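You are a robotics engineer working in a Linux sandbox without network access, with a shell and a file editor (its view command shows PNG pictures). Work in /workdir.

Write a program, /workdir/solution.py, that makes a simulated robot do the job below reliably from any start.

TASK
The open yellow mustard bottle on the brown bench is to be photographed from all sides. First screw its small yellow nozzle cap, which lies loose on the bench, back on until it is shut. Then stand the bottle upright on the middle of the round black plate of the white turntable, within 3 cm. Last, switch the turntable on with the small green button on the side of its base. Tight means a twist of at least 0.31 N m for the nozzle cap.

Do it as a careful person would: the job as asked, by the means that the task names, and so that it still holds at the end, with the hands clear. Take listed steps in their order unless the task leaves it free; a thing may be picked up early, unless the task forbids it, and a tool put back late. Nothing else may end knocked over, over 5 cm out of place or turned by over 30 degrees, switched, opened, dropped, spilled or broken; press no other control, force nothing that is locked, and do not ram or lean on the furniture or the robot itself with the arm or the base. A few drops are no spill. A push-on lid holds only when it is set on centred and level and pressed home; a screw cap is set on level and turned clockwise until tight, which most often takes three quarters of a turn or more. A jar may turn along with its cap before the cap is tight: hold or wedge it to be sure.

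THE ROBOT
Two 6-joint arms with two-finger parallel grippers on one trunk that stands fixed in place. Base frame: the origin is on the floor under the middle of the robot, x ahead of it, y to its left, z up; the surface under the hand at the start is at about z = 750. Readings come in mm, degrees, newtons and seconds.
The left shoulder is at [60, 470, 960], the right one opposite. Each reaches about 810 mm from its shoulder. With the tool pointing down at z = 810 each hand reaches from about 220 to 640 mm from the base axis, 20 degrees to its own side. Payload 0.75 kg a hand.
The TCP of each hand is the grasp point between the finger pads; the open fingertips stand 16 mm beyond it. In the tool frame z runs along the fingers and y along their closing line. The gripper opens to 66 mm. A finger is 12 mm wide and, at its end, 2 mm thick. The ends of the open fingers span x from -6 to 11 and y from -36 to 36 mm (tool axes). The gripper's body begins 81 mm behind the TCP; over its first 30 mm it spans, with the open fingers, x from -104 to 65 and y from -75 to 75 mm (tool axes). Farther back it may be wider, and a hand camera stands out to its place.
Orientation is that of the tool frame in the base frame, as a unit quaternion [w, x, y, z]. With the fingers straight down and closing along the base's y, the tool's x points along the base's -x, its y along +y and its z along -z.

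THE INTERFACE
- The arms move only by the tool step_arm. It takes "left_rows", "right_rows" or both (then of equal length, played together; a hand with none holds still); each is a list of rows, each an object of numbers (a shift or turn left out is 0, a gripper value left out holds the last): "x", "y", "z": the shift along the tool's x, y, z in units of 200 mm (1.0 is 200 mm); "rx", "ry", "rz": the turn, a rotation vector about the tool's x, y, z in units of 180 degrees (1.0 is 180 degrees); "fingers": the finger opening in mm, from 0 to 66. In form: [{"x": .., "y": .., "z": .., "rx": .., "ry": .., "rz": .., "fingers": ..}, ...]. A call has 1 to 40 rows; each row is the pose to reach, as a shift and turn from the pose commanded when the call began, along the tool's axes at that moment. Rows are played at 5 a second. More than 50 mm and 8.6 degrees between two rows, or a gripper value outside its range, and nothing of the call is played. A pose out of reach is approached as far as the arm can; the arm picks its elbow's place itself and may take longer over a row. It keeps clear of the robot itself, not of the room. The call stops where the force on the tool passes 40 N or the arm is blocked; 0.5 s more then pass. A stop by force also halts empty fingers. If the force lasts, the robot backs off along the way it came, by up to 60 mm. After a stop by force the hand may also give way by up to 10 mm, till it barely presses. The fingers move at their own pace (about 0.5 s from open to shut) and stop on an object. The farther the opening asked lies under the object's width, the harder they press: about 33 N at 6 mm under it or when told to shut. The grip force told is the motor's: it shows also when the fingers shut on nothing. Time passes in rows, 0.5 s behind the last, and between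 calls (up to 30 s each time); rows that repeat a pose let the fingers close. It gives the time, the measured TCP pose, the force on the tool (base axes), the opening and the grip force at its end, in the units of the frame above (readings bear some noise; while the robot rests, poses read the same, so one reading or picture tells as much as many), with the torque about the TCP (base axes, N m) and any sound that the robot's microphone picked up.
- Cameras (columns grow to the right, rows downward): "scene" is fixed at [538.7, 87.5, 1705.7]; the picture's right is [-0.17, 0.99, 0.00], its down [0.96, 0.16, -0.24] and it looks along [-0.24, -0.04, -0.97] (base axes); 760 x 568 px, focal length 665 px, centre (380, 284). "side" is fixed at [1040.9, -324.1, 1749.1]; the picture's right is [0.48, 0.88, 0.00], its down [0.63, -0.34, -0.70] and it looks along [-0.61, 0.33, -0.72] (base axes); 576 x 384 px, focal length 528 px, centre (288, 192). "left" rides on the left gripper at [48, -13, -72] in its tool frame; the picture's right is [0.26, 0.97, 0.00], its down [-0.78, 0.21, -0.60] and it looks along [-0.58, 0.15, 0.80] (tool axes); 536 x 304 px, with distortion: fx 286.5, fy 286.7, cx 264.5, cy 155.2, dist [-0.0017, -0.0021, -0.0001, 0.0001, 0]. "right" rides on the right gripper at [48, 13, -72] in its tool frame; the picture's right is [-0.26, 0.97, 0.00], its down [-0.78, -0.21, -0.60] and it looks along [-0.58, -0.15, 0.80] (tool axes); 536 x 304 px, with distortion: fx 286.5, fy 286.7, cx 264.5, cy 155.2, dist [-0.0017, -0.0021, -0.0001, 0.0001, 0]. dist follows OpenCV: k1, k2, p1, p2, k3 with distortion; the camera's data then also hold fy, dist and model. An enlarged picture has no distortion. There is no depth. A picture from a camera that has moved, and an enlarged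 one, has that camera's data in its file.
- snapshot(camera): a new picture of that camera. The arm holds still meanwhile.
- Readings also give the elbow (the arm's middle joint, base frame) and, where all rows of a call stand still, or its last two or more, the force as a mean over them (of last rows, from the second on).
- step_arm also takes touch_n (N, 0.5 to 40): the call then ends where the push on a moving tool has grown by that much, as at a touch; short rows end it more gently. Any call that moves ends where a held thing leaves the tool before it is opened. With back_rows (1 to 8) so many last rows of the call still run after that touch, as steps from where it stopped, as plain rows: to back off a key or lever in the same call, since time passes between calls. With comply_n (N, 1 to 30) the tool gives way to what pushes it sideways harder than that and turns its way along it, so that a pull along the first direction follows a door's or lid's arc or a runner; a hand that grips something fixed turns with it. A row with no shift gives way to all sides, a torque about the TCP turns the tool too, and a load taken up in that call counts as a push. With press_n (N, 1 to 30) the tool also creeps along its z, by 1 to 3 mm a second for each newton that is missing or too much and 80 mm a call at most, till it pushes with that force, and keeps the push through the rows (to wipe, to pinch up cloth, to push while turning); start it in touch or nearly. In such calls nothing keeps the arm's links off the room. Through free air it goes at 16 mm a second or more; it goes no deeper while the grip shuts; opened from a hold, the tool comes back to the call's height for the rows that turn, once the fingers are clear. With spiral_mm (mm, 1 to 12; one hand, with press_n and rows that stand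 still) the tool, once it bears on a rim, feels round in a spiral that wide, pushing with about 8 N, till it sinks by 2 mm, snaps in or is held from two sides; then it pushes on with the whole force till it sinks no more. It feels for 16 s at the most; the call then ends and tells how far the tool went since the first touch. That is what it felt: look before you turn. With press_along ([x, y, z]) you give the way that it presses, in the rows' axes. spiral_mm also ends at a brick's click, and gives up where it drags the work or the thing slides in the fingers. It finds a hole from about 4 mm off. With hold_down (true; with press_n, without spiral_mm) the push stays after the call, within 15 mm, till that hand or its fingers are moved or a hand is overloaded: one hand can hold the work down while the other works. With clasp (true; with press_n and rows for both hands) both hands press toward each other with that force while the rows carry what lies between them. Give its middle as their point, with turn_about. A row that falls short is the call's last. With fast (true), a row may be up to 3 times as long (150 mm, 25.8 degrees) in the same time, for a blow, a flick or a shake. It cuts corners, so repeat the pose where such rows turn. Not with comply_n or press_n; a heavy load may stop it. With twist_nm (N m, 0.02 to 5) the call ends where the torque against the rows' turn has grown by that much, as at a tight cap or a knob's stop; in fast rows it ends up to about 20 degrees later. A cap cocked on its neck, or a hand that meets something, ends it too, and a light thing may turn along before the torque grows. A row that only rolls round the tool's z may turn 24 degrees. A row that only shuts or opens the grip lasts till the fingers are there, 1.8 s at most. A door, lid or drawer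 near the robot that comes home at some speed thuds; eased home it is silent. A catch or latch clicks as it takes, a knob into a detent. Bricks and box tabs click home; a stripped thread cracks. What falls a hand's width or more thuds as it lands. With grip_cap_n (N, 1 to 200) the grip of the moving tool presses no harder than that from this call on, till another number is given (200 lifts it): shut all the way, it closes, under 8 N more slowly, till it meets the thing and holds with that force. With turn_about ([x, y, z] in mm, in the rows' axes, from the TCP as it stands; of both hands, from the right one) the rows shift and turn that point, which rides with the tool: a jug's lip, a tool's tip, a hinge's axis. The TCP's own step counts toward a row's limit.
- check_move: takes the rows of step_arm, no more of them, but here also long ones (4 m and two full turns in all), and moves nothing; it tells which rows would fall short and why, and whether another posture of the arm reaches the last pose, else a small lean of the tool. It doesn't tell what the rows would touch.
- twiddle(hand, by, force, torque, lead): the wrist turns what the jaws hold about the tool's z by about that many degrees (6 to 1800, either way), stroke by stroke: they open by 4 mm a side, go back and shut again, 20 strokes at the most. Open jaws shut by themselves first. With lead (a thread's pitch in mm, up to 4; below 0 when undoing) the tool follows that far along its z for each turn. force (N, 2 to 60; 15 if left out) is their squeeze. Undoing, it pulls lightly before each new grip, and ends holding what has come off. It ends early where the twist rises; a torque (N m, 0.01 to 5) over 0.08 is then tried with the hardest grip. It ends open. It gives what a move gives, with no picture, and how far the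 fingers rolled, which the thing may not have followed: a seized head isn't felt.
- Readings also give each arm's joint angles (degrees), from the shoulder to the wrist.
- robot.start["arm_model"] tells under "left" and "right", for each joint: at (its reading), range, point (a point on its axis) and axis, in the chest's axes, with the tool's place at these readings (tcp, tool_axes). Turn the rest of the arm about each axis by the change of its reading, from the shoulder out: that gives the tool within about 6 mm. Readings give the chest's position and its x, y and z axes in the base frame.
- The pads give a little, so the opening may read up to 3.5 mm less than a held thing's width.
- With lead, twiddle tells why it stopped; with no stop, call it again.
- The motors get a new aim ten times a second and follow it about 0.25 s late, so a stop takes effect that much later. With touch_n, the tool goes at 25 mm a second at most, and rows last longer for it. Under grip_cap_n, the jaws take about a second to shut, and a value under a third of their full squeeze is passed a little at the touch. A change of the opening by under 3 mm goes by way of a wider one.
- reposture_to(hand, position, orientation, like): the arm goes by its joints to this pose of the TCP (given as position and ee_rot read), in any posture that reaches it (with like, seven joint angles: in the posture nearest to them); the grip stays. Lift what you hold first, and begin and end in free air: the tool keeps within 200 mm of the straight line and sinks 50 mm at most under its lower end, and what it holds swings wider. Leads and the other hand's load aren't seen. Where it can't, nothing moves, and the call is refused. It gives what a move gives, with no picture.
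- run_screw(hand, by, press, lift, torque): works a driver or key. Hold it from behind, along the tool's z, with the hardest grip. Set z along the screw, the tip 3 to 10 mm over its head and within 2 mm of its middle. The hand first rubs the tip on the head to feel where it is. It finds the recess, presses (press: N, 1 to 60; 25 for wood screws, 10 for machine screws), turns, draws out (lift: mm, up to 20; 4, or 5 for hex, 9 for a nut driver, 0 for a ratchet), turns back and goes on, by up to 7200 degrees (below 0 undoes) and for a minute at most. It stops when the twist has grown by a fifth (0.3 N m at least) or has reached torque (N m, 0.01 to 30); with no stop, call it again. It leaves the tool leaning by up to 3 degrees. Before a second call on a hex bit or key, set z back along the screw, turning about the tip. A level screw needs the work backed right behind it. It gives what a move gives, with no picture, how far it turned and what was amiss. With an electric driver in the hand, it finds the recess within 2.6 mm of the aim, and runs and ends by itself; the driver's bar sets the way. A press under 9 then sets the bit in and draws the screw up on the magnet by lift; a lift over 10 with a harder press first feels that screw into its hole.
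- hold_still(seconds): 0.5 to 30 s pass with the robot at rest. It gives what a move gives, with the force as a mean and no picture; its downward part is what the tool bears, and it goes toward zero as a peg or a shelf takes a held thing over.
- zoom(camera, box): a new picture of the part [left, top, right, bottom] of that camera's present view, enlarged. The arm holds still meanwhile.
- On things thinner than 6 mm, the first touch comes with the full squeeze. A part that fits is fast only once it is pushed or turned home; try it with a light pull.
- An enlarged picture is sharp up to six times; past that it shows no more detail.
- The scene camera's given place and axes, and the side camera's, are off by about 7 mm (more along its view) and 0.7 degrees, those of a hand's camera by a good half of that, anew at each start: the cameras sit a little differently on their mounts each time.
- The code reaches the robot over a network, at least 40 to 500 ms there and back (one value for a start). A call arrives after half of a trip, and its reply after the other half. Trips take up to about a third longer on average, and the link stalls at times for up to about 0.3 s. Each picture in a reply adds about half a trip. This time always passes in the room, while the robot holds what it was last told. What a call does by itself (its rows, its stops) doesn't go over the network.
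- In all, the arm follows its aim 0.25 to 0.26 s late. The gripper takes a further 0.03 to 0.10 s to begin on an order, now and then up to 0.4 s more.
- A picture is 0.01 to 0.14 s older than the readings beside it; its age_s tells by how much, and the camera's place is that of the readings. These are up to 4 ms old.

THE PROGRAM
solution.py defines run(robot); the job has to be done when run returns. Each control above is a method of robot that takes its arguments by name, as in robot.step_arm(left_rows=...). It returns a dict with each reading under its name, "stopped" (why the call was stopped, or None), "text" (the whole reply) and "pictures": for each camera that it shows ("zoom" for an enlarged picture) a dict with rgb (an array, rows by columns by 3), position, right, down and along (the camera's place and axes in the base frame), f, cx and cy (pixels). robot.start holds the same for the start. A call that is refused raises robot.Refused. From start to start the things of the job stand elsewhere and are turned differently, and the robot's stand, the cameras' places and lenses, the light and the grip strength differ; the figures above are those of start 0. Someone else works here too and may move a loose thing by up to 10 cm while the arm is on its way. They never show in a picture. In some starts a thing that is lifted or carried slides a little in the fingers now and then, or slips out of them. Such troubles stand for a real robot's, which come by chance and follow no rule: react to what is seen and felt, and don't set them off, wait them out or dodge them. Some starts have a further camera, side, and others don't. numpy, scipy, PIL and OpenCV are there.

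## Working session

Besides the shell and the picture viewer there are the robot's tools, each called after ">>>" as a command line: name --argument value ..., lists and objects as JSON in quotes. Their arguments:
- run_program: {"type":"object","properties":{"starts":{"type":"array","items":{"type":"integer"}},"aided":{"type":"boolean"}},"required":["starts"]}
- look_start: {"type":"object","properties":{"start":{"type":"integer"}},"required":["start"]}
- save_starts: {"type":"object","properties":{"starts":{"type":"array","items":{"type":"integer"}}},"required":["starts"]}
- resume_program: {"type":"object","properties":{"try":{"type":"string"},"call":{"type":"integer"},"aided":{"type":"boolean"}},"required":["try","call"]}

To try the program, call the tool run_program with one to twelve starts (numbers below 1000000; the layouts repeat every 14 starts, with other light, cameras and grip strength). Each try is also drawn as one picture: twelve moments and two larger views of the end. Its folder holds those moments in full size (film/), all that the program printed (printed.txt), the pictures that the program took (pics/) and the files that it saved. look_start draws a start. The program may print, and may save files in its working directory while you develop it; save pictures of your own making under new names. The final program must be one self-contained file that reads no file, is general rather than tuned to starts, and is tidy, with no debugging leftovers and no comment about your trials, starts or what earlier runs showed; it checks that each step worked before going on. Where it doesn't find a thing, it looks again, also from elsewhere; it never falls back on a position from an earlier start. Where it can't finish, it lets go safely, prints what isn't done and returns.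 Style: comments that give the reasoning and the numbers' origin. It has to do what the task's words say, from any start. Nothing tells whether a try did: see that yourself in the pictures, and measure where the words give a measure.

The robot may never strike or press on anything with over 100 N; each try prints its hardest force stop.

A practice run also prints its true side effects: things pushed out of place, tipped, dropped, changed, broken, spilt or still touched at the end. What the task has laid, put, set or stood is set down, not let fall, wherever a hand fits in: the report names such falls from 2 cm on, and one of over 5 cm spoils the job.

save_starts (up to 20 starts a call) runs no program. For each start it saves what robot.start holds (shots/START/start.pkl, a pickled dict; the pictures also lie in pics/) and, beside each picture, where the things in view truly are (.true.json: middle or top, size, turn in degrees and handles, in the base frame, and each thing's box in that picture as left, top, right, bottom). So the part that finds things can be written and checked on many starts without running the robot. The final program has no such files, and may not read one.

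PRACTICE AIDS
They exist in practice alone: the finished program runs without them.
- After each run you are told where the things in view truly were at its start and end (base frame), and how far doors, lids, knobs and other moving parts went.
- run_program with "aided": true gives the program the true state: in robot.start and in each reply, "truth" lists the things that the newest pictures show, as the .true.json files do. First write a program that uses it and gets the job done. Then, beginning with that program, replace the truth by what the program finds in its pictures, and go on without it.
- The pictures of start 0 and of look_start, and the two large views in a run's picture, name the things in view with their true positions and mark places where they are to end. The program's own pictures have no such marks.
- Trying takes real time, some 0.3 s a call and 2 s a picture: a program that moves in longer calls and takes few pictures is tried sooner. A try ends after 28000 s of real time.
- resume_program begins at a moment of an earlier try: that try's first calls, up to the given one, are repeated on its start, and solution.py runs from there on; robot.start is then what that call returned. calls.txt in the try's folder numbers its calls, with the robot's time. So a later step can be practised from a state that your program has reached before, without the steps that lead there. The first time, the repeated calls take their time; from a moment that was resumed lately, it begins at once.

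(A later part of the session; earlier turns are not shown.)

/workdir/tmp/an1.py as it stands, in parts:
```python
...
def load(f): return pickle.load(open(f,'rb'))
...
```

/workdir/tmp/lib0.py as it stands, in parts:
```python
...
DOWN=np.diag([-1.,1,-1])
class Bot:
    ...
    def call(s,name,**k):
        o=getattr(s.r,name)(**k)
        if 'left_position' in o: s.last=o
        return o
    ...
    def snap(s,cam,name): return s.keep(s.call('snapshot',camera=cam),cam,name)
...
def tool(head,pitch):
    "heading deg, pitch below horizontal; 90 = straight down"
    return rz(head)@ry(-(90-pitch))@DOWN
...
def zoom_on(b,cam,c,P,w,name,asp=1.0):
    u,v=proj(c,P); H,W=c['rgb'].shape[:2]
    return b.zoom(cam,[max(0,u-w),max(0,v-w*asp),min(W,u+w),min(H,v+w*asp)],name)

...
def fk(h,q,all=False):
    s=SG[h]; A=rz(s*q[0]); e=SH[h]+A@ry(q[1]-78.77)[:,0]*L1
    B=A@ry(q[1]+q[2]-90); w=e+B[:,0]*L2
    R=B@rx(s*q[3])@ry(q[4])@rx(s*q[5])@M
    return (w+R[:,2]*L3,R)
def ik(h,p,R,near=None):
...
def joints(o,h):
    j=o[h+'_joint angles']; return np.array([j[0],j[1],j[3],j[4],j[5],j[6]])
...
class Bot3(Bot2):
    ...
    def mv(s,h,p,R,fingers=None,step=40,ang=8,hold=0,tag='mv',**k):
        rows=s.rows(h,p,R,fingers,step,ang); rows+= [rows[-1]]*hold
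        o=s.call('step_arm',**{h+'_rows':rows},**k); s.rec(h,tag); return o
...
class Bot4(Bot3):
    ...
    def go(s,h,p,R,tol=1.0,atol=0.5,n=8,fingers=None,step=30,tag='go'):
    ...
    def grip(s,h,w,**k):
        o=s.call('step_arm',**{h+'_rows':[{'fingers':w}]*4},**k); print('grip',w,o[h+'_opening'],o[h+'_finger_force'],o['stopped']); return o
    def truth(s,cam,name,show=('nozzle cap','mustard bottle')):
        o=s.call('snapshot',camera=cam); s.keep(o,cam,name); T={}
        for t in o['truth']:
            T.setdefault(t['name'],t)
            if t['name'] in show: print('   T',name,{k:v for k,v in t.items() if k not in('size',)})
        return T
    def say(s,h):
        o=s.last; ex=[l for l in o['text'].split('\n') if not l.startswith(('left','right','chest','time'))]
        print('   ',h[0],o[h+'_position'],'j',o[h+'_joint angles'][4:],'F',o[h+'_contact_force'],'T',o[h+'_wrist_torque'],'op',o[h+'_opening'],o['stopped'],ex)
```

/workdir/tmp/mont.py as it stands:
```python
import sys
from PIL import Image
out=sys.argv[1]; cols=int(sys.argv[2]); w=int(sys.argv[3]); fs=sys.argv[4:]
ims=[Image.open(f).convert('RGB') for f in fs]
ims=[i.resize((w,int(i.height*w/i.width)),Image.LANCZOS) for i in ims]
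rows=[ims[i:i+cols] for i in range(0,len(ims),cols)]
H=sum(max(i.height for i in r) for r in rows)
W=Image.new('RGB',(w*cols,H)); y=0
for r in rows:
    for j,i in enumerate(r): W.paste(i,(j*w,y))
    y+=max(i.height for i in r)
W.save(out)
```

>>> run_program --starts '[7]' --aided true

```text
start 7: the program ran to its end; ended at 46 s after 41 calls; force stops 0; side effects: none; picture: runs/005_start7/film.png
truly, at the start (base frame, mm): mustard bottle middle [391.0, -55.0, 830.0], turned 180.0 degrees; photo turntable top [470.0, 150.0, 797.0], turned 0.0 degrees; turntable button middle [373.0, 92.0, 769.0], slid to -0.0 (shut 0.0, open 2.0); nozzle cap middle [287.0, -180.0, 767.0], turned 180.0 degrees; turntable plate middle [470.0, 150.0, 793.0], turned to -0.0 degrees (shut 0.0, open 90.0); soup can middle [507.0, -280.0, 801.0], turned 180.0 degrees; photo turntable middle [470.0, 150.0, 768.0], turned -90.0 degrees; battery pack middle [576.0, 150.0, 769.0], turned -90.0 degrees
truly, at the end (base frame, mm): mustard bottle middle [394.0, -57.0, 830.0], turned -175.0 degrees; photo turntable top [470.0, 150.0, 797.0], turned 0.0 degrees; turntable button middle [373.0, 92.0, 769.0], slid to -0.0 (shut 0.0, open 2.0); nozzle cap middle [394.0, -57.0, 923.0], turned -176.0 degrees; turntable plate middle [470.0, 150.0, 793.0], turned to -0.0 degrees (shut 0.0, open 90.0); soup can middle [507.0, -280.0, 801.0], turned 180.0 degrees; photo turntable middle [470.0, 150.0, 768.0], turned -90.0 degrees; battery pack middle [576.0, 150.0, 769.0], turned -90.0 degrees
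truly, parts that move: turntable button slides from 0 (shut) to 2 (open) mm: -0 at the start, -0 to -0 on the way, -0 at the end; turntable plate turns from 0 (shut) to 90 (open) degrees: -0 at the start, -0 to -0 on the way, -0 at the end
go r [ 287. -180.  950.] n 1 err [-1.4 -0.9 -2.6] [-0.4 -0.   0.2] F [5.2, 6.1, 3.8] 
go r [ 287. -180.  830.] n 5 err [ 0.7 -0.1  0.5] [0.1 0.  0.1] F [8.4, 9.8, -4.6] 
go r [ 287. -180.  795.] n 5 err [ 0.6  0.4 -0.2] [ 0.  -0.1 -0.1] F [-1.3, -1.7, -8.5] 
go r [ 287. -180.  775.] n 8 err [1.8 1.3 0.9] [ 0.1 -0.2 -0.4] F [-7.4, -9.4, 2.8] 
grip 0 35.4 31.8 None
   T cap3 {'name': 'mustard bottle', 'centre': [391.0, -55.0, 830.0], 'yaw': 180.0, 'tilt': 0, 'foot_top_z': [750.0, 910.0]}
   T cap3 {'name': 'nozzle cap', 'centre': [290.0, -184.0, 768.0], 'yaw': -180.0, 'tilt': 1, 'foot_top_z': [750.0, 785.0]}
go r [ 287. -180.  960.] n 1 err [-1.9  0.2  0.1] [-0.1 -0.  -0.1] F [1.4, 0.8, -8.4] 
   T cap4 {'name': 'mustard bottle', 'centre': [391.0, -55.0, 830.0], 'yaw': 180.0, 'tilt': 0, 'foot_top_z': [750.0, 910.0]}
   T cap4 {'name': 'nozzle cap', 'centre': [282.0, -184.0, 952.0], 'yaw': -177.0, 'tilt': 2, 'foot_top_z': [934.0, 971.0]}
go r [391. -55. 990.] n 8 err [ 0.  -0.1  6.5] [ 0.1 -0.3 -0. ] F [-16.8, -21.6, -9.3] 
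   T hov0 {'name': 'mustard bottle', 'centre': [391.0, -55.0, 830.0], 'yaw': 180.0, 'tilt': 0, 'foot_top_z': [750.0, 910.0]}
   T hov0 {'name': 'nozzle cap', 'centre': [390.0, -61.0, 989.0], 'yaw': -175.0, 'tilt': 2, 'foot_top_z': [971.0, 1007.0]}
go r [391. -55. 960.] n 1 err [ 1.6 -1.1 -3.7] [-0.   0.1 -0.1] F [9.6, 13.1, 5.4] stopped in row 2 (right hand): the held thing left the tool; the commanded pose is now the measured one
   T hov1 {'name': 'mustard bottle', 'centre': [394.0, -57.0, 830.0], 'yaw': -175.0, 'tilt': 0, 'foot_top_z': [750.0, 910.0]}
   T hov1 {'name': 'nozzle cap', 'centre': [394.0, -57.0, 923.0], 'yaw': -176.0, 'tilt': 0, 'foot_top_z': [905.0, 940.0]}
```

```bash
cd /workdir/runs/005_start7; python3 ../../tmp/mont.py ../../tmp/v.png 3 536 cap0.png cap1.png cap2.png cap3.png cap4.png hov0.png hov1.png; tail -12 calls.txt
```

```text
30 32.8 s snapshot
31 35.0 s step_arm
32 36.5 s step_arm
33 37.7 s step_arm
34 39.0 s step_arm
35 40.2 s step_arm
36 41.6 s step_arm
37 42.9 s step_arm
38 44.1 s step_arm
39 44.3 s snapshot
40 46.0 s step_arm
41 46.1 s snapshot
```

View /workdir/tmp/v.png

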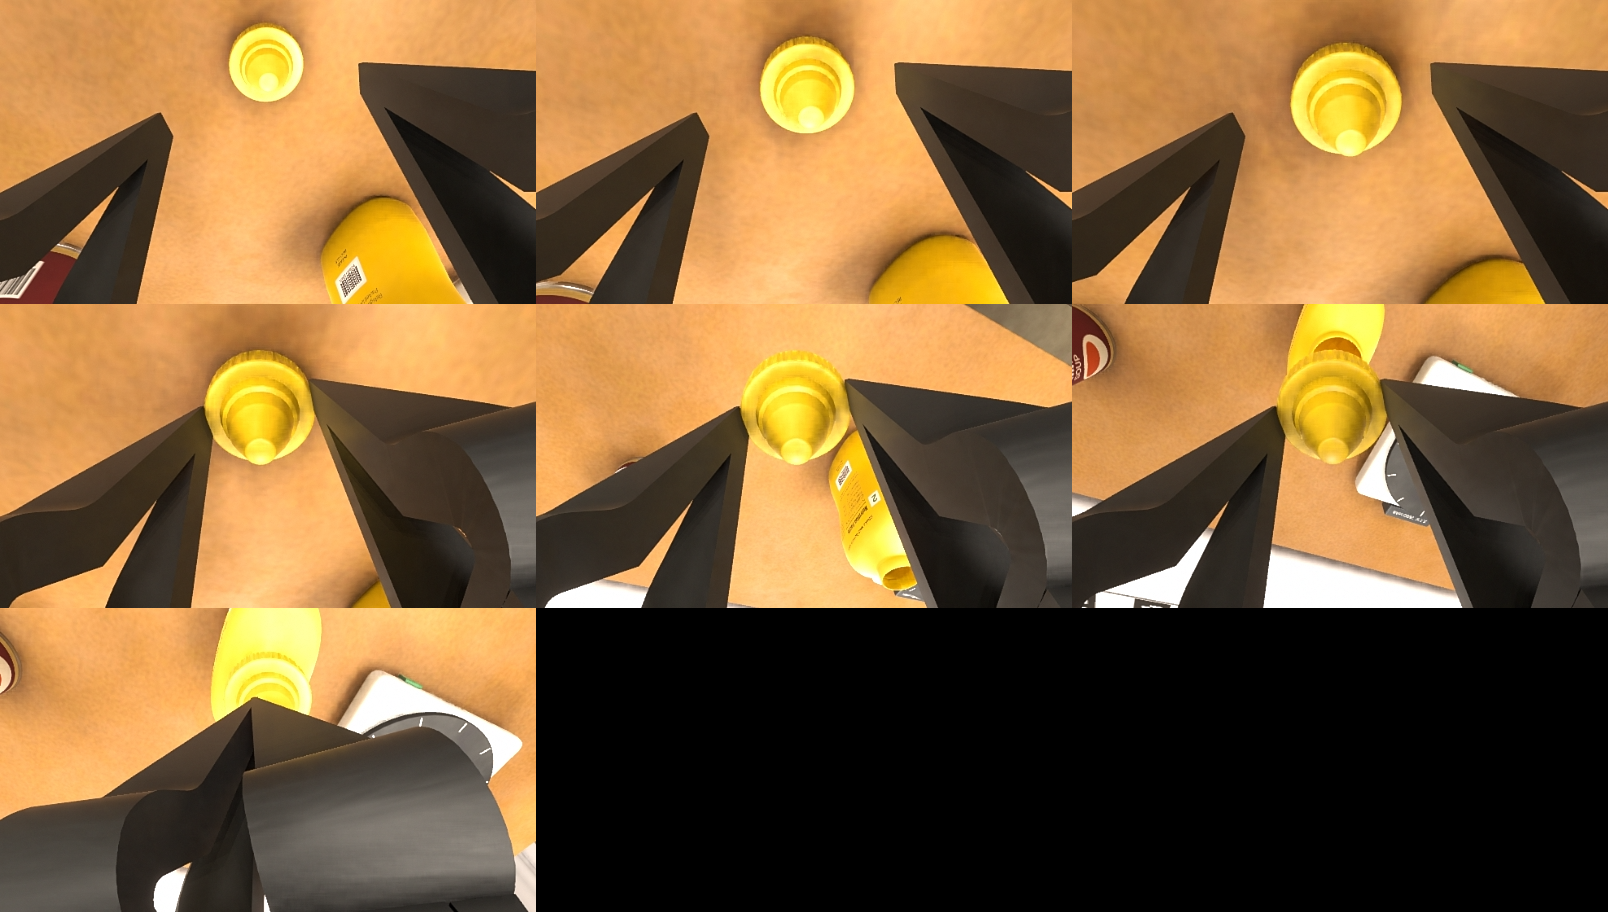

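```bash
cd /workdir; cat > tmp/e4.py <<'E'
def run(robot):
    b=Bot4(robot); h='right'
    T={t['name']:t for t in robot.start['truth']}
    cap=np.array(T['nozzle cap']['centre']); bot=np.array(T['mustard bottle']['centre'])
    b.mv('left',[300,330,1080],DOWN)
    R=tool(40,90)
    b.go(h,[cap[0],cap[1],950],R,tol=5)
    b.go(h,[cap[0],cap[1],795],R,tol=2)
    b.go(h,[cap[0],cap[1],768],R,tol=2); c=b.snap(h,'cap2'); zoom_on(b,h,c,cap,110,'cap2z',0.8)
    b.grip(h,0); b.truth(h,'cap3')
    b.go(h,[cap[0],cap[1],960],R,tol=3); b.truth(h,'cap4')
    b.verbose=True
    b.go(h,[bot[0],bot[1],990],R); b.truth(h,'hov0')
    b.go(h,[bot[0],bot[1],945],R); b.truth(h,'hov1')
E
cat tmp/lib0.py tmp/e4.py > solution.py
```

```text
(no output)
```

>>> run_program --starts '[7,6]' --aided true

```text
start 7: the program ran to its end; ended at 28 s after 23 calls; force stops 0; side effects: mustard bottle/cap is still touched; picture: runs/006_start7/film.png
truly, at the start (base frame, mm): mustard bottle middle [391.0, -55.0, 830.0], turned 180.0 degrees; photo turntable top [470.0, 150.0, 797.0], turned 0.0 degrees; turntable button middle [373.0, 92.0, 769.0], slid to -0.0 (shut 0.0, open 2.0); nozzle cap middle [287.0, -180.0, 767.0], turned 180.0 degrees; turntable plate middle [470.0, 150.0, 793.0], turned to -0.0 degrees (shut 0.0, open 90.0); soup can middle [507.0, -280.0, 801.0], turned 180.0 degrees; photo turntable middle [470.0, 150.0, 768.0], turned -90.0 degrees; battery pack middle [576.0, 150.0, 769.0], turned -90.0 degrees
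truly, at the end (base frame, mm): mustard bottle middle [391.0, -55.0, 830.0], turned 180.0 degrees; photo turntable top [470.0, 150.0, 797.0], turned 0.0 degrees; turntable button middle [373.0, 92.0, 769.0], slid to -0.0 (shut 0.0, open 2.0); nozzle cap middle [394.0, -60.0, 947.0], turned -176.0 degrees; turntable plate middle [470.0, 150.0, 793.0], turned to -0.0 degrees (shut 0.0, open 90.0); photo turntable middle [470.0, 150.0, 768.0], turned -90.0 degrees; soup can middle [507.0, -280.0, 801.0], turned 180.0 degrees; battery pack middle [576.0, 150.0, 769.0], turned -90.0 degrees
truly, parts that move: turntable button slides from 0 (shut) to 2 (open) mm: -0 at the start, -0 to -0 on the way, -0 at the end; turntable plate turns from 0 (shut) to 90 (open) degrees: -0 at the start, -0 to -0 on the way, -0 at the end
F [2.3, 2.4, 5.1] 
go r [ 287. -180.  768.] n 1 err [-0.6  0.  -0.6] [ 0.   0.  -0.2] F [1.6, 1.4, 4.8] 
grip 0 35.7 31.8 None
   T cap3 {'name': 'mustard bottle', 'centre': [391.0, -55.0, 830.0], 'yaw': 180.0, 'tilt': 0, 'foot_top_z': [750.0, 910.0]}
   T cap3 {'name': 'nozzle cap', 'centre': [290.0, -185.0, 767.0], 'yaw': -179.0, 'tilt': 1, 'foot_top_z': [750.0, 785.0]}
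go r [ 287. -180.  960.] n 2 err [-1.7  0.  -0.4] [ 0.2 -0.2  0.2] F [9.3, 10.6, 0.5] 
   T cap4 {'name': 'mustard bottle', 'centre': [391.0, -55.0, 830.0], 'yaw': 180.0, 'tilt': 0, 'foot_top_z': [750.0, 910.0]}
   T cap4 {'name': 'nozzle cap', 'centre': [285.0, -183.0, 961.0], 'yaw': -177.0, 'tilt': 2, 'foot_top_z': [943.0, 979.0]}
mv r lag [-0.42 -0.08  0.42  0.11 -0.42 -0.31] tau [0.09 2.8  5.86 0.09 4.5  0.02] err [-2.9  2.1  1.5] 
mv r lag [-0.27 -2.47  1.2   0.05 -0.81 -0.25] tau [ 0.23 -1.98 -6.66  0.12 -5.75  0.  ] err [ -0.5   3.1 -16.6] 
mv r lag [-0.03 -2.58  0.66 -0.09 -0.5  -0.1 ] tau [-0.14  2.42  0.21  0.06 -1.45  0.05] err [  0.8   2.  -20.5] 
mv r lag [-0.04 -1.84 -0.02 -0.12  0.25  0.31] tau [-0.77 -2.07 -6.71 -0.22 -5.64  0.  ] err [  0.6   2.  -17.1] 
mv r lag [-0.06  0.43 -0.59  0.1   0.3   0.11] tau [ 0.16  3.46  6.82  0.09  5.09 -0.02] err [-0.7 -0.6  0.9] 
mv r lag [-0.03  0.27  0.14  0.25 -0.08  0.12] tau [-0.22 -1.94 -1.64 -0.13 -0.41 -0.  ] err [ 0.4 -0.3  3.2] 
mv r lag [ 0.03 -1.77  0.46  0.04 -0.45  0.12] tau [-0.19  4.18  3.34  0.02  0.92 -0.01] err [  0.9   0.5 -14. ] 
mv r lag [ 0.09 -1.85  0.31 -0.03 -0.13 -0.  ] tau [-0.41 -1.65 -6.44 -0.03 -5.61 -0.02] err [  1.5   0.7 -15.5] 
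go r [391. -55. 990.] n 8 err [ 0.2 -0.8 -7.3] [-0.3  0.2 -0.4] F [19.5, 23.1, 5.2] 
   T hov0 {'name': 'mustard bottle', 'centre': [391.0, -55.0, 830.0], 'yaw': 180.0, 'tilt': 0, 'foot_top_z': [750.0, 910.0]}
   T hov0 {'name': 'nozzle cap', 'centre': [393.0, -61.0, 984.0], 'yaw': -176.0, 'tilt': 2, 'foot_top_z': [966.0, 1003.0]}
mv r lag [ 0.03 -1.85  0.7  -0.01 -0.67 -0.16] tau [-0.38 -1.41 -6.08 -0.05 -4.92  0.03] err [  0.2  -0.2 -13.5] 
mv r lag [-0.2  -1.81  0.68  0.01 -0.6  -0.19] tau [ 0.35 -1.66 -6.04  0.19 -4.69  0.03] err [ -1.3   1.3 -13.2] 
go r [391. -55. 945.] n 2 err [ 0.7 -0.3  0.3] [ 0.  -0.1 -0. ] F [15.4, 20.4, 3.2] 
   T hov1 {'name': 'mustard bottle', 'centre': [391.0, -55.0, 830.0], 'yaw': 180.0, 'tilt': 0, 'foot_top_z': [750.0, 910.0]}
   T hov1 {'name': 'nozzle cap', 'centre': [394.0, -60.0, 947.0], 'yaw': -176.0, 'tilt': 2, 'foot_top_z': [929.0, 966.0]}

start 6: the program ran to its end; ended at 35 s after 31 calls; force stops 0; side effects: mustard bottle/cap is still touched; picture: runs/006_start6/film.png
truly, at the start (base frame, mm): mustard bottle middle [389.0, -147.0, 830.0], turned 180.0 degrees; photo turntable top [470.0, 150.0, 797.0], turned 0.0 degrees; turntable button middle [373.0, 92.0, 769.0], slid to -0.0 (shut 0.0, open 2.0); nozzle cap middle [400.0, -245.0, 767.0], turned 180.0 degrees; turntable plate middle [470.0, 150.0, 793.0], turned to -0.0 degrees (shut 0.0, open 90.0); photo turntable middle [470.0, 150.0, 768.0], turned -90.0 degrees; battery pack middle [576.0, 150.0, 769.0], turned -90.0 degrees; soup can middle [620.0, -345.0, 801.0], turned 180.0 degrees
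truly, at the end (base frame, mm): mustard bottle middle [389.0, -147.0, 830.0], turned 180.0 degrees; photo turntable top [470.0, 150.0, 797.0], turned 0.0 degrees; turntable button middle [373.0, 92.0, 769.0], slid to -0.0 (shut 0.0, open 2.0); nozzle cap middle [387.0, -148.0, 944.0], turned 177.0 degrees; soup can middle [620.0, -345.0, 801.0], turned 180.0 degrees; turntable plate middle [470.0, 150.0, 793.0], turned to -0.0 degrees (shut 0.0, open 90.0); photo turntable middle [470.0, 150.0, 768.0], turned -90.0 degrees; battery pack middle [576.0, 150.0, 769.0], turned -90.0 degrees
truly, parts that move: turntable button slides from 0 (shut) to 2 (open) mm: -0 at the start, -0 to -0 on the way, -0 at the end; turntable plate turns from 0 (shut) to 90 (open) degrees: -0 at the start, -0 to -0 on the way, -0 at the end
8.0, 'tilt': 3, 'foot_top_z': [942.0, 980.0]}
mv r lag [-0.18  0.78 -0.89  0.04  0.18 -0.15] tau [-0.09  2.27  6.2  -0.04  3.48 -0.  ] err [-3.3 -1.4  1.6] 
mv r lag [-0.38  0.76 -0.76  0.04  0.07 -0.35] tau [0.78 2.34 6.64 0.25 3.82 0.02] err [-4.3 -0.1  2.1] 
mv r lag [ 0.11  0.51  0.47  0.07 -0.19 -0.01] tau [-0.03 -2.62 -2.17 -0.04 -0.31  0.01] err [ 1.5 -0.1  6.5] 
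mv r lag [ 0.21 -1.32  0.54 -0.   -0.42  0.21] tau [-0.25 -0.44 -3.73 -0.17 -2.61 -0.04] err [ 2.2 -0.2 -7.8] 
mv r lag [ 0.24 -1.57  0.57 -0.   -0.42  0.14] tau [-0.18 -0.01 -3.06 -0.12 -2.44 -0.03] err [ 2.6 -0.2 -9.6] 
mv r lag [ 0.21 -1.82  0.57 -0.06 -0.25  0.12] tau [-0.27  0.34 -4.39 -0.19 -3.61 -0.02] err [  2.8   0.6 -11.7] 
mv r lag [ 0.13 -1.83  0.46  0.05  0.    0.13] tau [-0.44  0.73 -3.77 -0.21 -3.7  -0.05] err [  3.    1.2 -12.2] 
mv r lag [-0.2  -1.47 -0.53  0.02 -0.18  0.12] tau [-0.01  3.96  2.99  0.14  0.41  0.07] err [ -2.3  -0.  -14.8] 
go r [ 389. -147.  990.] n 8 err [0.3 1.5 2.8] [ 0.6 -0.5 -0.1] F [-1.2, -1.0, -8.5] 
   T hov0 {'name': 'mustard bottle', 'centre': [389.0, -147.0, 830.0], 'yaw': 180.0, 'tilt': 0, 'foot_top_z': [750.0, 910.0]}
   T hov0 {'name': 'nozzle cap', 'centre': [389.0, -146.0, 994.0], 'yaw': 177.0, 'tilt': 3, 'foot_top_z': [976.0, 1013.0]}
mv r lag [ 0.02  0.69  0.48 -0.01 -0.3   0.31] tau [ 0.29 -2.57 -1.98  0.21 -0.01  0.05] err [1.1 0.9 8. ] 
mv r lag [ 0.06  0.24  0.03  0.04 -0.49  0.26] tau [-0.36  2.03  6.24 -0.04  3.98  0.03] err [-0.6 -1.5  2. ] 
mv r lag [-0.22 -1.76  0.65  0.01 -0.43  0.04] tau [ 0.28  0.2  -4.36  0.02 -3.28 -0.04] err [ -0.4   2.  -10.8] 
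mv r lag [ 0.02 -1.79 -0.45  0.04 -0.21 -0.26] tau [-0.56  3.93  3.2  -0.1   0.59  0.03] err [ -1.9  -2.3 -16.8] 
mv r lag [-0.26 -1.81 -0.3  -0.07  0.31 -0.17] tau [-0.55  2.62  0.41 -0.29 -1.18  0.01] err [ -2.    1.4 -16.1] 
mv r lag [-0.26 -1.67  0.57  0.05  0.04 -0.2 ] tau [ 0.5   0.32 -3.61  0.38 -3.2   0.04] err [  0.5   3.1 -10.5] 
mv r lag [-0.14 -0.02  0.19 -0.03 -0.52 -0.06] tau [ 0.59 -0.29  1.5   0.32  1.57  0.04] err [-1.6  0.3  0.8] 
mv r lag [ 0.05  0.04  0.7  -0.05 -0.22 -0.17] tau [-0.14 -2.2  -3.17  0.01 -1.33 -0.  ] err [2.  1.7 3.9] 
go r [ 389. -147.  945.] n 8 err [-1.6 -0.7 -2.6] [-0.1  0.2 -0.1] F [5.1, 4.6, 4.6] 
   T hov1 {'name': 'mustard bottle', 'centre': [389.0, -147.0, 830.0], 'yaw': 180.0, 'tilt': 0, 'foot_top_z': [750.0, 910.0]}
   T hov1 {'name': 'nozzle cap', 'centre': [387.0, -148.0, 944.0], 'yaw': 177.0, 'tilt': 3, 'foot_top_z': [925.0, 963.0]}
```

```bash
cd /workdir; cat > tmp/e5.py <<'E'
def run(robot):
    b=Bot4(robot); h='right'
    b.mv('left',[300,330,1080],DOWN)
    R=tool(40,90); p0=np.array([370,-100,1000.])
    b.mv(h,p0,R); q0=ik(h,p0,R); L=[]
    for j,amp,st in ((1,2.4,.3),(2,1.8,.3),(0,.8,.1),(4,1.0,.2)):
        up=np.arange(st,amp+1e-6,st)
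        seq=np.r_[up,up[::-1][1:],0,-up,-up[::-1][1:],0]
        for d in seq:
            q=q0.copy(); q[j]+=d; b.mv(h,*fk(h,q)); L.append(np.r_[j,d,b.q(h)-q0,joints(b.last,h)-q0,b.last[h+'_contact_force'],b.last[h+'_wrist_torque']])
    np.save('L.npy',np.array(L))
E
cat tmp/lib0.py tmp/e5.py > solution.py; python3 -c "import matplotlib; print(matplotlib.__version__)"
```

```text
Traceback (most recent call last):
  File "<string>", line 1, in <module>
    import matplotlib; print(matplotlib.__version__)
    ^^^^^^^^^^^^^^^^^
ModuleNotFoundError: No module named 'matplotlib'
```

>>> run_program --starts '[6]'

```text
start 6: the program ran to its end; ended at 92 s after 110 calls; force stops 0; side effects: none; picture: runs/007_start6/film.png
truly, at the start (base frame, mm): mustard bottle middle [389.0, -147.0, 830.0], turned 180.0 degrees; photo turntable top [470.0, 150.0, 797.0], turned 0.0 degrees; turntable button middle [373.0, 92.0, 769.0], slid to -0.0 (shut 0.0, open 2.0); nozzle cap middle [400.0, -245.0, 767.0], turned 180.0 degrees; turntable plate middle [470.0, 150.0, 793.0], turned to -0.0 degrees (shut 0.0, open 90.0); photo turntable middle [470.0, 150.0, 768.0], turned -90.0 degrees; battery pack middle [576.0, 150.0, 769.0], turned -90.0 degrees; soup can middle [620.0, -345.0, 801.0], turned 180.0 degrees
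truly, at the end (base frame, mm): mustard bottle middle [389.0, -147.0, 830.0], turned 180.0 degrees; photo turntable top [470.0, 150.0, 797.0], turned 0.0 degrees; turntable button middle [373.0, 92.0, 769.0], slid to -0.0 (shut 0.0, open 2.0); nozzle cap middle [400.0, -245.0, 767.0], turned 180.0 degrees; turntable plate middle [470.0, 150.0, 793.0], turned to -0.0 degrees (shut 0.0, open 90.0); photo turntable middle [470.0, 150.0, 768.0], turned -90.0 degrees; battery pack middle [576.0, 150.0, 769.0], turned -90.0 degrees; soup can middle [620.0, -345.0, 801.0], turned 180.0 degrees
truly, parts that move: turntable button slides from 0 (shut) to 2 (open) mm: -0 at the start, -0 to -0 on the way, -0 at the end; turntable plate turns from 0 (shut) to 90 (open) degrees: -0 at the start, -0 to -0 on the way, -0 at the end
```

```bash
cd /workdir; python3 -c "
import numpy as np
np.set_printoptions(suppress=True,linewidth=200)
L=np.load('runs/007_start6/L.npy')
for j in (1,2,0,4):
    A=L[L[:,0]==j]; print('joint',j)
    print(' cmd',' '.join('%5.1f'%x for x in A[:,1]))
    for k in ((1,2,4) if j else (0,3,5)): print('  q%d'%k,' '.join('%5.2f'%x for x in A[:,2+k]))
    print('  Fz',' '.join('%5.1f'%x for x in A[:,16]))
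"
```

```text
joint 1
 cmd   0.3   0.6   0.9   1.2   1.5   1.8   2.1   2.4   2.1   1.8   1.5   1.2   0.9   0.6   0.3   0.0  -0.3  -0.6  -0.9  -1.2  -1.5  -1.8  -2.1  -2.4  -2.1  -1.8  -1.5  -1.2  -0.9  -0.6  -0.3   0.0
  q1 -0.15  0.56  0.63  0.65  0.99  1.20  1.58  1.74  1.90  1.89  1.90  1.94  1.87  1.86  1.81  1.86  1.84  1.66  0.90  0.87  0.84  0.19  0.18 -0.28 -0.28 -0.35 -0.33 -0.40 -0.40 -0.36 -0.33 -0.29
  q2  0.37 -0.26 -0.33 -0.25 -0.21 -0.25 -0.18 -0.17 -0.23 -0.19 -0.24 -0.47 -0.40 -0.41 -0.38 -0.50 -0.51 -0.46 -0.35 -0.33 -0.42 -0.24 -0.28 -0.34 -0.38 -0.28 -0.30 -0.18 -0.18 -0.17 -0.21 -0.25
  q4  0.03  0.36  0.36  0.11  0.08  0.17  0.13 -0.03  0.28  0.36  0.40  0.69  0.47  0.56  0.54  0.39  0.41  0.35  0.23  0.25  0.36  0.16  0.32  0.32  0.26 -0.04  0.03  0.17  0.17  0.07  0.19  0.28
  Fz  -6.1  -8.3   2.8   7.3   4.0   4.5   3.1   4.1  -1.8  -1.1  -6.5  -1.3  -7.8  -8.2  -0.1   2.3  -5.5  -5.5   4.9   2.0  -6.4  -2.3  -8.6  -1.4   3.8   1.8   6.5  -3.1   2.3   1.4   2.9   0.2
joint 2
 cmd   0.3   0.6   0.9   1.2   1.5   1.8   1.5   1.2   0.9   0.6   0.3   0.0  -0.3  -0.6  -0.9  -1.2  -1.5  -1.8  -1.5  -1.2  -0.9  -0.6  -0.3   0.0
  q1 -0.30 -0.32 -0.24 -0.27 -0.29 -0.22 -0.25 -0.08 -0.10 -0.07 -0.07 -0.04  0.00 -0.13 -0.02 -0.04 -0.02  0.01  0.05 -0.00  0.06 -0.03  0.04  0.08
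  q2 -0.20  0.04  0.31  0.48  0.72  1.26  1.35  1.13  0.92  0.71  0.30  0.10 -0.52 -0.61 -1.03 -1.16 -1.65 -1.97 -1.90 -1.77 -1.62 -1.27 -1.25 -0.67
  q4  0.25  0.18  0.24  0.21  0.14  0.19  0.14  0.44  0.36  0.34  0.39  0.45  0.58  0.29  0.54  0.49  0.46  0.53  0.16  0.09  0.16  0.21  0.38  0.17
  Fz   5.1   3.3   7.0   3.3   7.8   7.1  -2.1  -7.0  -4.7  -6.1  -7.1  -7.0  -8.5  -8.8  -1.5  -6.4  -5.3  -4.7   6.6   4.5   7.1   0.3   6.7   6.5
joint 0
 cmd   0.1   0.2   0.3   0.4   0.5   0.6   0.7   0.8   0.7   0.6   0.5   0.4   0.3   0.2   0.1   0.0  -0.1  -0.2  -0.3  -0.4  -0.5  -0.6  -0.7  -0.8  -0.7  -0.6  -0.5  -0.4  -0.3  -0.2  -0.1   0.0
  q0  0.07  0.06  0.12  0.20  0.39  0.44  0.48  0.63  0.64  0.64  0.67  0.56  0.44  0.43  0.31  0.30  0.19  0.02 -0.09 -0.10 -0.33 -0.42 -0.50 -0.59 -0.63 -0.63 -0.60 -0.50 -0.43 -0.40 -0.32 -0.23
  q3  0.03  0.03  0.08  0.04  0.04  0.04  0.04  0.04  0.10  0.10 -0.00 -0.00 -0.00 -0.00 -0.20 -0.20 -0.20 -0.10 -0.10 -0.10 -0.04 -0.04 -0.10 -0.10 -0.10 -0.10 -0.04 -0.04 -0.04 -0.04 -0.04 -0.04
  q5  0.09  0.08  0.13 -0.04 -0.00 -0.05 -0.02  0.13  0.04  0.04  0.07  0.07 -0.06 -0.06  0.07  0.07 -0.05  0.03  0.03  0.02  0.04 -0.04 -0.13 -0.10 -0.14  0.00  0.14 -0.02 -0.06 -0.02  0.06 -0.00
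  Fz   5.2   3.0   3.9  -4.4  -0.6  -1.5  -2.1  -1.6  -1.7  -1.6  -5.5   3.6   3.7   4.2   0.2   0.4  -1.0   4.7   5.1   5.1  -2.2  -2.7   1.4  -3.1  -3.8   4.3   4.6  -1.6  -1.4   0.1  -0.7  -0.6
joint 4
 cmd   0.2   0.4   0.6   0.8   1.0   0.8   0.6   0.4   0.2   0.0  -0.2  -0.4  -0.6  -0.8  -1.0  -0.8  -0.6  -0.4  -0.2   0.0
  q1  0.24  0.22  0.31  0.27  0.27  0.28  0.27  0.33  0.31  0.29  0.29  0.33  0.31  0.32  0.34  0.34  0.29  0.28  0.34  0.31
  q2 -0.45 -0.37 -0.37 -0.29 -0.27 -0.28 -0.23 -0.36 -0.31 -0.32 -0.32 -0.40 -0.32 -0.35 -0.38 -0.38 -0.28 -0.24 -0.32 -0.25
  q4  0.36  0.31  0.72  0.69  0.68  0.72  0.69  0.85  0.61  0.34  0.34  0.38 -0.28 -0.27 -0.26 -0.26 -0.41 -0.44 -0.32 -0.36
  Fz   2.8   3.7  -3.0  -2.4   4.3  -0.3  -0.4  -6.2   3.2   3.9  -4.0  -3.5   2.7  -0.7   0.2  -0.3   4.5  -1.0   5.0   4.3
```

```bash
cd /workdir
cat > tmp/e6.py <<'E'
def run(robot):
    b=Bot4(robot); h='right'
    b.call('step_arm',right_rows=[{}]*12,press_n=6); b.say(h); b.truth(h,'s0')
    b.call('step_arm',right_rows=[{}]*8,press_n=6,spiral_mm=5); b.say(h); b.truth(h,'s1')
    for k in range(4):
        b.call('step_arm',right_rows=[{'rz':(i+1)*5/180} for i in range(8)],press_n=6,twist_nm=0.4); b.say(h); b.truth(h,f't{k}')
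E
cat tmp/lib0.py tmp/e6.py > solution.py
```

```text
(no output)
```

>>> resume_program --try "006_start6" --call 31 --aided true

```text
start 6: the program ran to its end; ended at 63 s after 12 calls; force stops 0; side effects: mustard bottle/cap is still touched; picture: runs/008_start6/film.png
truly, at the start (base frame, mm): mustard bottle middle [389.0, -147.0, 830.0], turned 180.0 degrees; photo turntable top [470.0, 150.0, 797.0], turned 0.0 degrees; turntable button middle [373.0, 92.0, 769.0], slid to -0.0 (shut 0.0, open 2.0); nozzle cap middle [400.0, -245.0, 767.0], turned 180.0 degrees; turntable plate middle [470.0, 150.0, 793.0], turned to -0.0 degrees (shut 0.0, open 90.0); photo turntable middle [470.0, 150.0, 768.0], turned -90.0 degrees; battery pack middle [576.0, 150.0, 769.0], turned -90.0 degrees; soup can middle [620.0, -345.0, 801.0], turned 180.0 degrees
truly, at the end (base frame, mm): mustard bottle middle [377.0, -133.0, 830.0], turned 166.0 degrees; photo turntable top [470.0, 150.0, 797.0], turned 0.0 degrees; turntable button middle [373.0, 92.0, 769.0], slid to -0.0 (shut 0.0, open 2.0); nozzle cap middle [377.0, -133.0, 921.0], turned 15.0 degrees; turntable plate middle [470.0, 150.0, 793.0], turned to -0.0 degrees (shut 0.0, open 90.0); photo turntable middle [470.0, 150.0, 768.0], turned -90.0 degrees; soup can middle [620.0, -345.0, 801.0], turned 180.0 degrees; battery pack middle [576.0, 150.0, 769.0], turned -90.0 degrees
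truly, parts that move: turntable button slides from 0 (shut) to 2 (open) mm: -0 at the start, -0 to -0 on the way, -0 at the end; turntable plate turns from 0 (shut) to 90 (open) degrees: -0 at the start, -0 to -0 on the way, -0 at the end
    r [387.4, -146.8, 923.7] j [-0.1, 72.4, 4.6] F [3.5, 3.0, 5.3] T [0.04, 0.04, -0.04] op 35.6 None []
   T s0 {'name': 'mustard bottle', 'centre': [389.0, -147.0, 830.0], 'yaw': 180.0, 'tilt': 0, 'foot_top_z': [750.0, 910.0]}
   T s0 {'name': 'nozzle cap', 'centre': [387.0, -147.0, 925.0], 'yaw': 177.0, 'tilt': 3, 'foot_top_z': [906.0, 944.0]}
    r [378.2, -140.5, 920.3] j [-0.6, 70.9, 6.2] F [-9.7, -13.8, 13.2] T [-0.39, 0.12, 0.04] op 35.6 None ['the right tool went since the first touch: [-8.2, 6.1, -1.1]']
   T s1 {'name': 'mustard bottle', 'centre': [379.0, -144.0, 831.0], 'yaw': -173.0, 'tilt': 2, 'foot_top_z': [750.0, 912.0]}
   T s1 {'name': 'nozzle cap', 'centre': [378.0, -140.0, 923.0], 'yaw': 175.0, 'tilt': 2, 'foot_top_z': [905.0, 941.0]}
    r [376.2, -138.1, 919.5] j [-0.4, 71.0, 45.9] F [-11.2, -13.6, 12.3] T [-0.14, -0.17, 0.12] op 35.4 None []
   T t0 {'name': 'mustard bottle', 'centre': [375.0, -138.0, 830.0], 'yaw': 169.0, 'tilt': 1, 'foot_top_z': [750.0, 911.0]}
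   T t0 {'name': 'nozzle cap', 'centre': [376.0, -137.0, 923.0], 'yaw': 135.0, 'tilt': 0, 'foot_top_z': [905.0, 940.0]}
    r [375.7, -138.1, 918.5] j [-0.2, 71.1, 85.5] F [-3.9, -5.0, 14.7] T [-0.67, 0.37, 0.12] op 35.4 None []
   T t1 {'name': 'mustard bottle', 'centre': [375.0, -135.0, 830.0], 'yaw': 165.0, 'tilt': 0, 'foot_top_z': [750.0, 910.0]}
   T t1 {'name': 'nozzle cap', 'centre': [375.0, -135.0, 922.0], 'yaw': 95.0, 'tilt': 0, 'foot_top_z': [905.0, 939.0]}
    r [374.9, -137.7, 917.8] j [0.0, 71.1, 125.8] F [-5.0, -6.9, 11.6] T [-0.21, 0.41, 0.14] op 35.4 None []
   T t2 {'name': 'mustard bottle', 'centre': [376.0, -134.0, 830.0], 'yaw': 166.0, 'tilt': 0, 'foot_top_z': [750.0, 910.0]}
   T t2 {'name': 'nozzle cap', 'centre': [376.0, -134.0, 922.0], 'yaw': 55.0, 'tilt': 0, 'foot_top_z': [904.0, 939.0]}
    r [374.0, -136.4, 917.5] j [0.3, 71.0, 165.8] F [-4.6, -4.1, 13.8] T [-0.45, 0.49, 0.11] op 35.4 None []
   T t3 {'name': 'mustard bottle', 'centre': [377.0, -133.0, 830.0], 'yaw': 166.0, 'tilt': 0, 'foot_top_z': [750.0, 910.0]}
   T t3 {'name': 'nozzle cap', 'centre': [377.0, -133.0, 921.0], 'yaw': 15.0, 'tilt': 0, 'foot_top_z': [904.0, 939.0]}
```

```bash
cd /workdir; tail -3 runs/008_start6/calls.txt; cat > tmp/e6.py <<'E'
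def run(robot):
    b=Bot4(robot); h='right'
    b.grip(h,55); b.say(h)
    b.call('step_arm',right_rows=[{'rz':-(i+1)*20/180} for i in range(15)]); b.say(h); b.truth(h,'s0')
    b.grip(h,0); b.say(h)
    for k in range(9):
        b.call('step_arm',right_rows=[{'rz':(i+1)*5/180} for i in range(6)],press_n=10,twist_nm=0.4); b.say(h); b.truth(h,f't{k}')
E
cat tmp/lib0.py tmp/e6.py > solution.py
python3 - <<'E'
s=open('/workdir/tmp/lib0.py').read()
s=s.replace("""            if t['name'] in show: print('   T',name,{k:v for k,v in t.items() if k not in('size',)})
""","")
s=s.replace("        return T\n","        print('   T',name,' | '.join(f\"{n[:3]} {T[n]['centre']} y{T[n]['yaw']} t{T[n]['tilt']} \"+str({k:v for k,v in T[n].items() if k not in('size','name','centre','yaw','tilt','foot_top_z')} or '') for n in show if n in T))\n        return T\n")
open('/workdir/tmp/lib0.py','w').write(s)
E
cat tmp/lib0.py tmp/e6.py > solution.py
```

```text
41 60.7 s snapshot
42 63.0 s step_arm
43 63.1 s snapshot
```

>>> resume_program --try "008_start6" --call 43 --aided true

```text
start 6: the program ran to its end; ended at 89 s after 22 calls; force stops 0; side effects: mustard bottle is still touched; mustard bottle/cap is still touched; picture: runs/009_start6/film.png
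truly, at the start (base frame, mm): mustard bottle middle [389.0, -147.0, 830.0], turned 180.0 degrees; photo turntable top [470.0, 150.0, 797.0], turned 0.0 degrees; turntable button middle [373.0, 92.0, 769.0], slid to -0.0 (shut 0.0, open 2.0); nozzle cap middle [400.0, -245.0, 767.0], turned 180.0 degrees; turntable plate middle [470.0, 150.0, 793.0], turned to -0.0 degrees (shut 0.0, open 90.0); photo turntable middle [470.0, 150.0, 768.0], turned -90.0 degrees; battery pack middle [576.0, 150.0, 769.0], turned -90.0 degrees; soup can middle [620.0, -345.0, 801.0], turned 180.0 degrees
truly, at the end (base frame, mm): mustard bottle middle [381.0, -141.0, 831.0], turned -87.0 degrees; photo turntable top [470.0, 150.0, 797.0], turned 0.0 degrees; turntable button middle [373.0, 92.0, 769.0], slid to -0.0 (shut 0.0, open 2.0); nozzle cap middle [378.0, -140.0, 922.0], turned 116.0 degrees; turntable plate middle [470.0, 150.0, 793.0], turned to -0.0 degrees (shut 0.0, open 90.0); photo turntable middle [470.0, 150.0, 768.0], turned -90.0 degrees; soup can middle [620.0, -345.0, 801.0], turned 180.0 degrees; battery pack middle [576.0, 150.0, 769.0], turned -90.0 degrees
truly, parts that move: turntable button slides from 0 (shut) to 2 (open) mm: -0 at the start, -0 to -0 on the way, -0 at the end; turntable plate turns from 0 (shut) to 90 (open) degrees: -0 at the start, -0 to -0 on the way, -0 at the end
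grip 55 55.2 0.1 None
    r [374.4, -135.9, 911.3] j [0.3, 70.5, 166.0] F [1.9, 2.5, 5.5] T [-0.33, 0.27, 0.01] op 55.2 None []
    r [374.5, -136.6, 909.2] j [0.1, 70.5, -133.0] F [-0.9, 0.5, 3.4] T [-0.08, -0.02, 0.01] op 55.2 None []
   T s0 noz [376.0, -134.0, 921.0] y15.0 t0  | mus [376.0, -134.0, 830.0] y166.0 t0 
grip 0 37.9 33.1 None
    r [374.6, -136.1, 910.0] j [0.1, 70.5, -133.4] F [0.5, 0.4, 6.1] T [0.17, 0.0, -0.09] op 37.9 None []
    r [377.8, -135.1, 911.1] j [-0.2, 69.4, -104.9] F [7.8, 7.1, 19.3] T [-0.69, 0.39, 0.26] op 36.2 None []
   T t0 noz [377.0, -132.0, 921.0] y-4.0 t0  | mus [377.0, -132.0, 830.0] y147.0 t0 
    r [378.5, -137.2, 911.2] j [-0.5, 69.6, -75.0] F [2.1, -0.7, 14.8] T [-0.25, -0.05, 0.36] op 35.8 None []
   T t1 noz [379.0, -134.0, 921.0] y-32.0 t0  | mus [379.0, -133.0, 830.0] y120.0 t0 
    r [376.4, -137.4, 911.3] j [-0.1, 70.0, -45.0] F [4.0, 0.6, 18.0] T [-0.57, 0.79, 0.32] op 36.1 None []
   T t2 noz [378.0, -133.0, 921.0] y-63.0 t0  | mus [378.0, -134.0, 830.0] y91.0 t0 
    r [373.7, -135.6, 911.4] j [0.4, 70.1, -14.6] F [-1.1, -0.7, 16.5] T [-0.3, 0.74, 0.28] op 36.1 None []
   T t3 noz [377.0, -132.0, 921.0] y-94.0 t0  | mus [377.0, -132.0, 830.0] y61.0 t0 
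    r [372.5, -132.5, 911.3] j [0.5, 69.7, 15.3] F [0.2, 2.5, 17.4] T [-0.01, 0.69, 0.25] op 35.6 None []
   T t4 noz [377.0, -130.0, 921.0] y-124.0 t0  | mus [377.0, -130.0, 830.0] y32.0 t0 
    r [376.3, -133.6, 911.2] j [-0.2, 69.3, 45.6] F [6.6, 7.4, 18.1] T [-0.51, 0.32, 0.25] op 35.5 None []
   T t5 noz [381.0, -132.0, 921.0] y-155.0 t0  | mus [381.0, -132.0, 830.0] y2.0 t0 
    r [380.8, -138.8, 911.6] j [-0.8, 69.4, 75.0] F [9.1, 4.1, 20.7] T [-0.96, 0.4, 0.26] op 35.4 None []
   T t6 noz [385.0, -139.0, 921.0] y176.0 t0  | mus [386.0, -139.0, 830.0] y-27.0 t0 
    r [379.3, -140.7, 911.6] j [-0.8, 70.0, 105.1] F [0.3, -4.8, 17.6] T [-0.77, 0.32, 0.38] op 35.5 None []
   T t7 noz [383.0, -142.0, 921.0] y146.0 t1  | mus [384.0, -142.0, 830.0] y-57.0 t1 
    r [376.7, -138.5, 912.5] j [-0.1, 70.1, 135.0] F [2.2, -2.1, 14.7] T [-0.23, 0.4, 0.27] op 35.5 None []
   T t8 noz [378.0, -140.0, 922.0] y116.0 t2  | mus [381.0, -141.0, 831.0] y-87.0 t2
```

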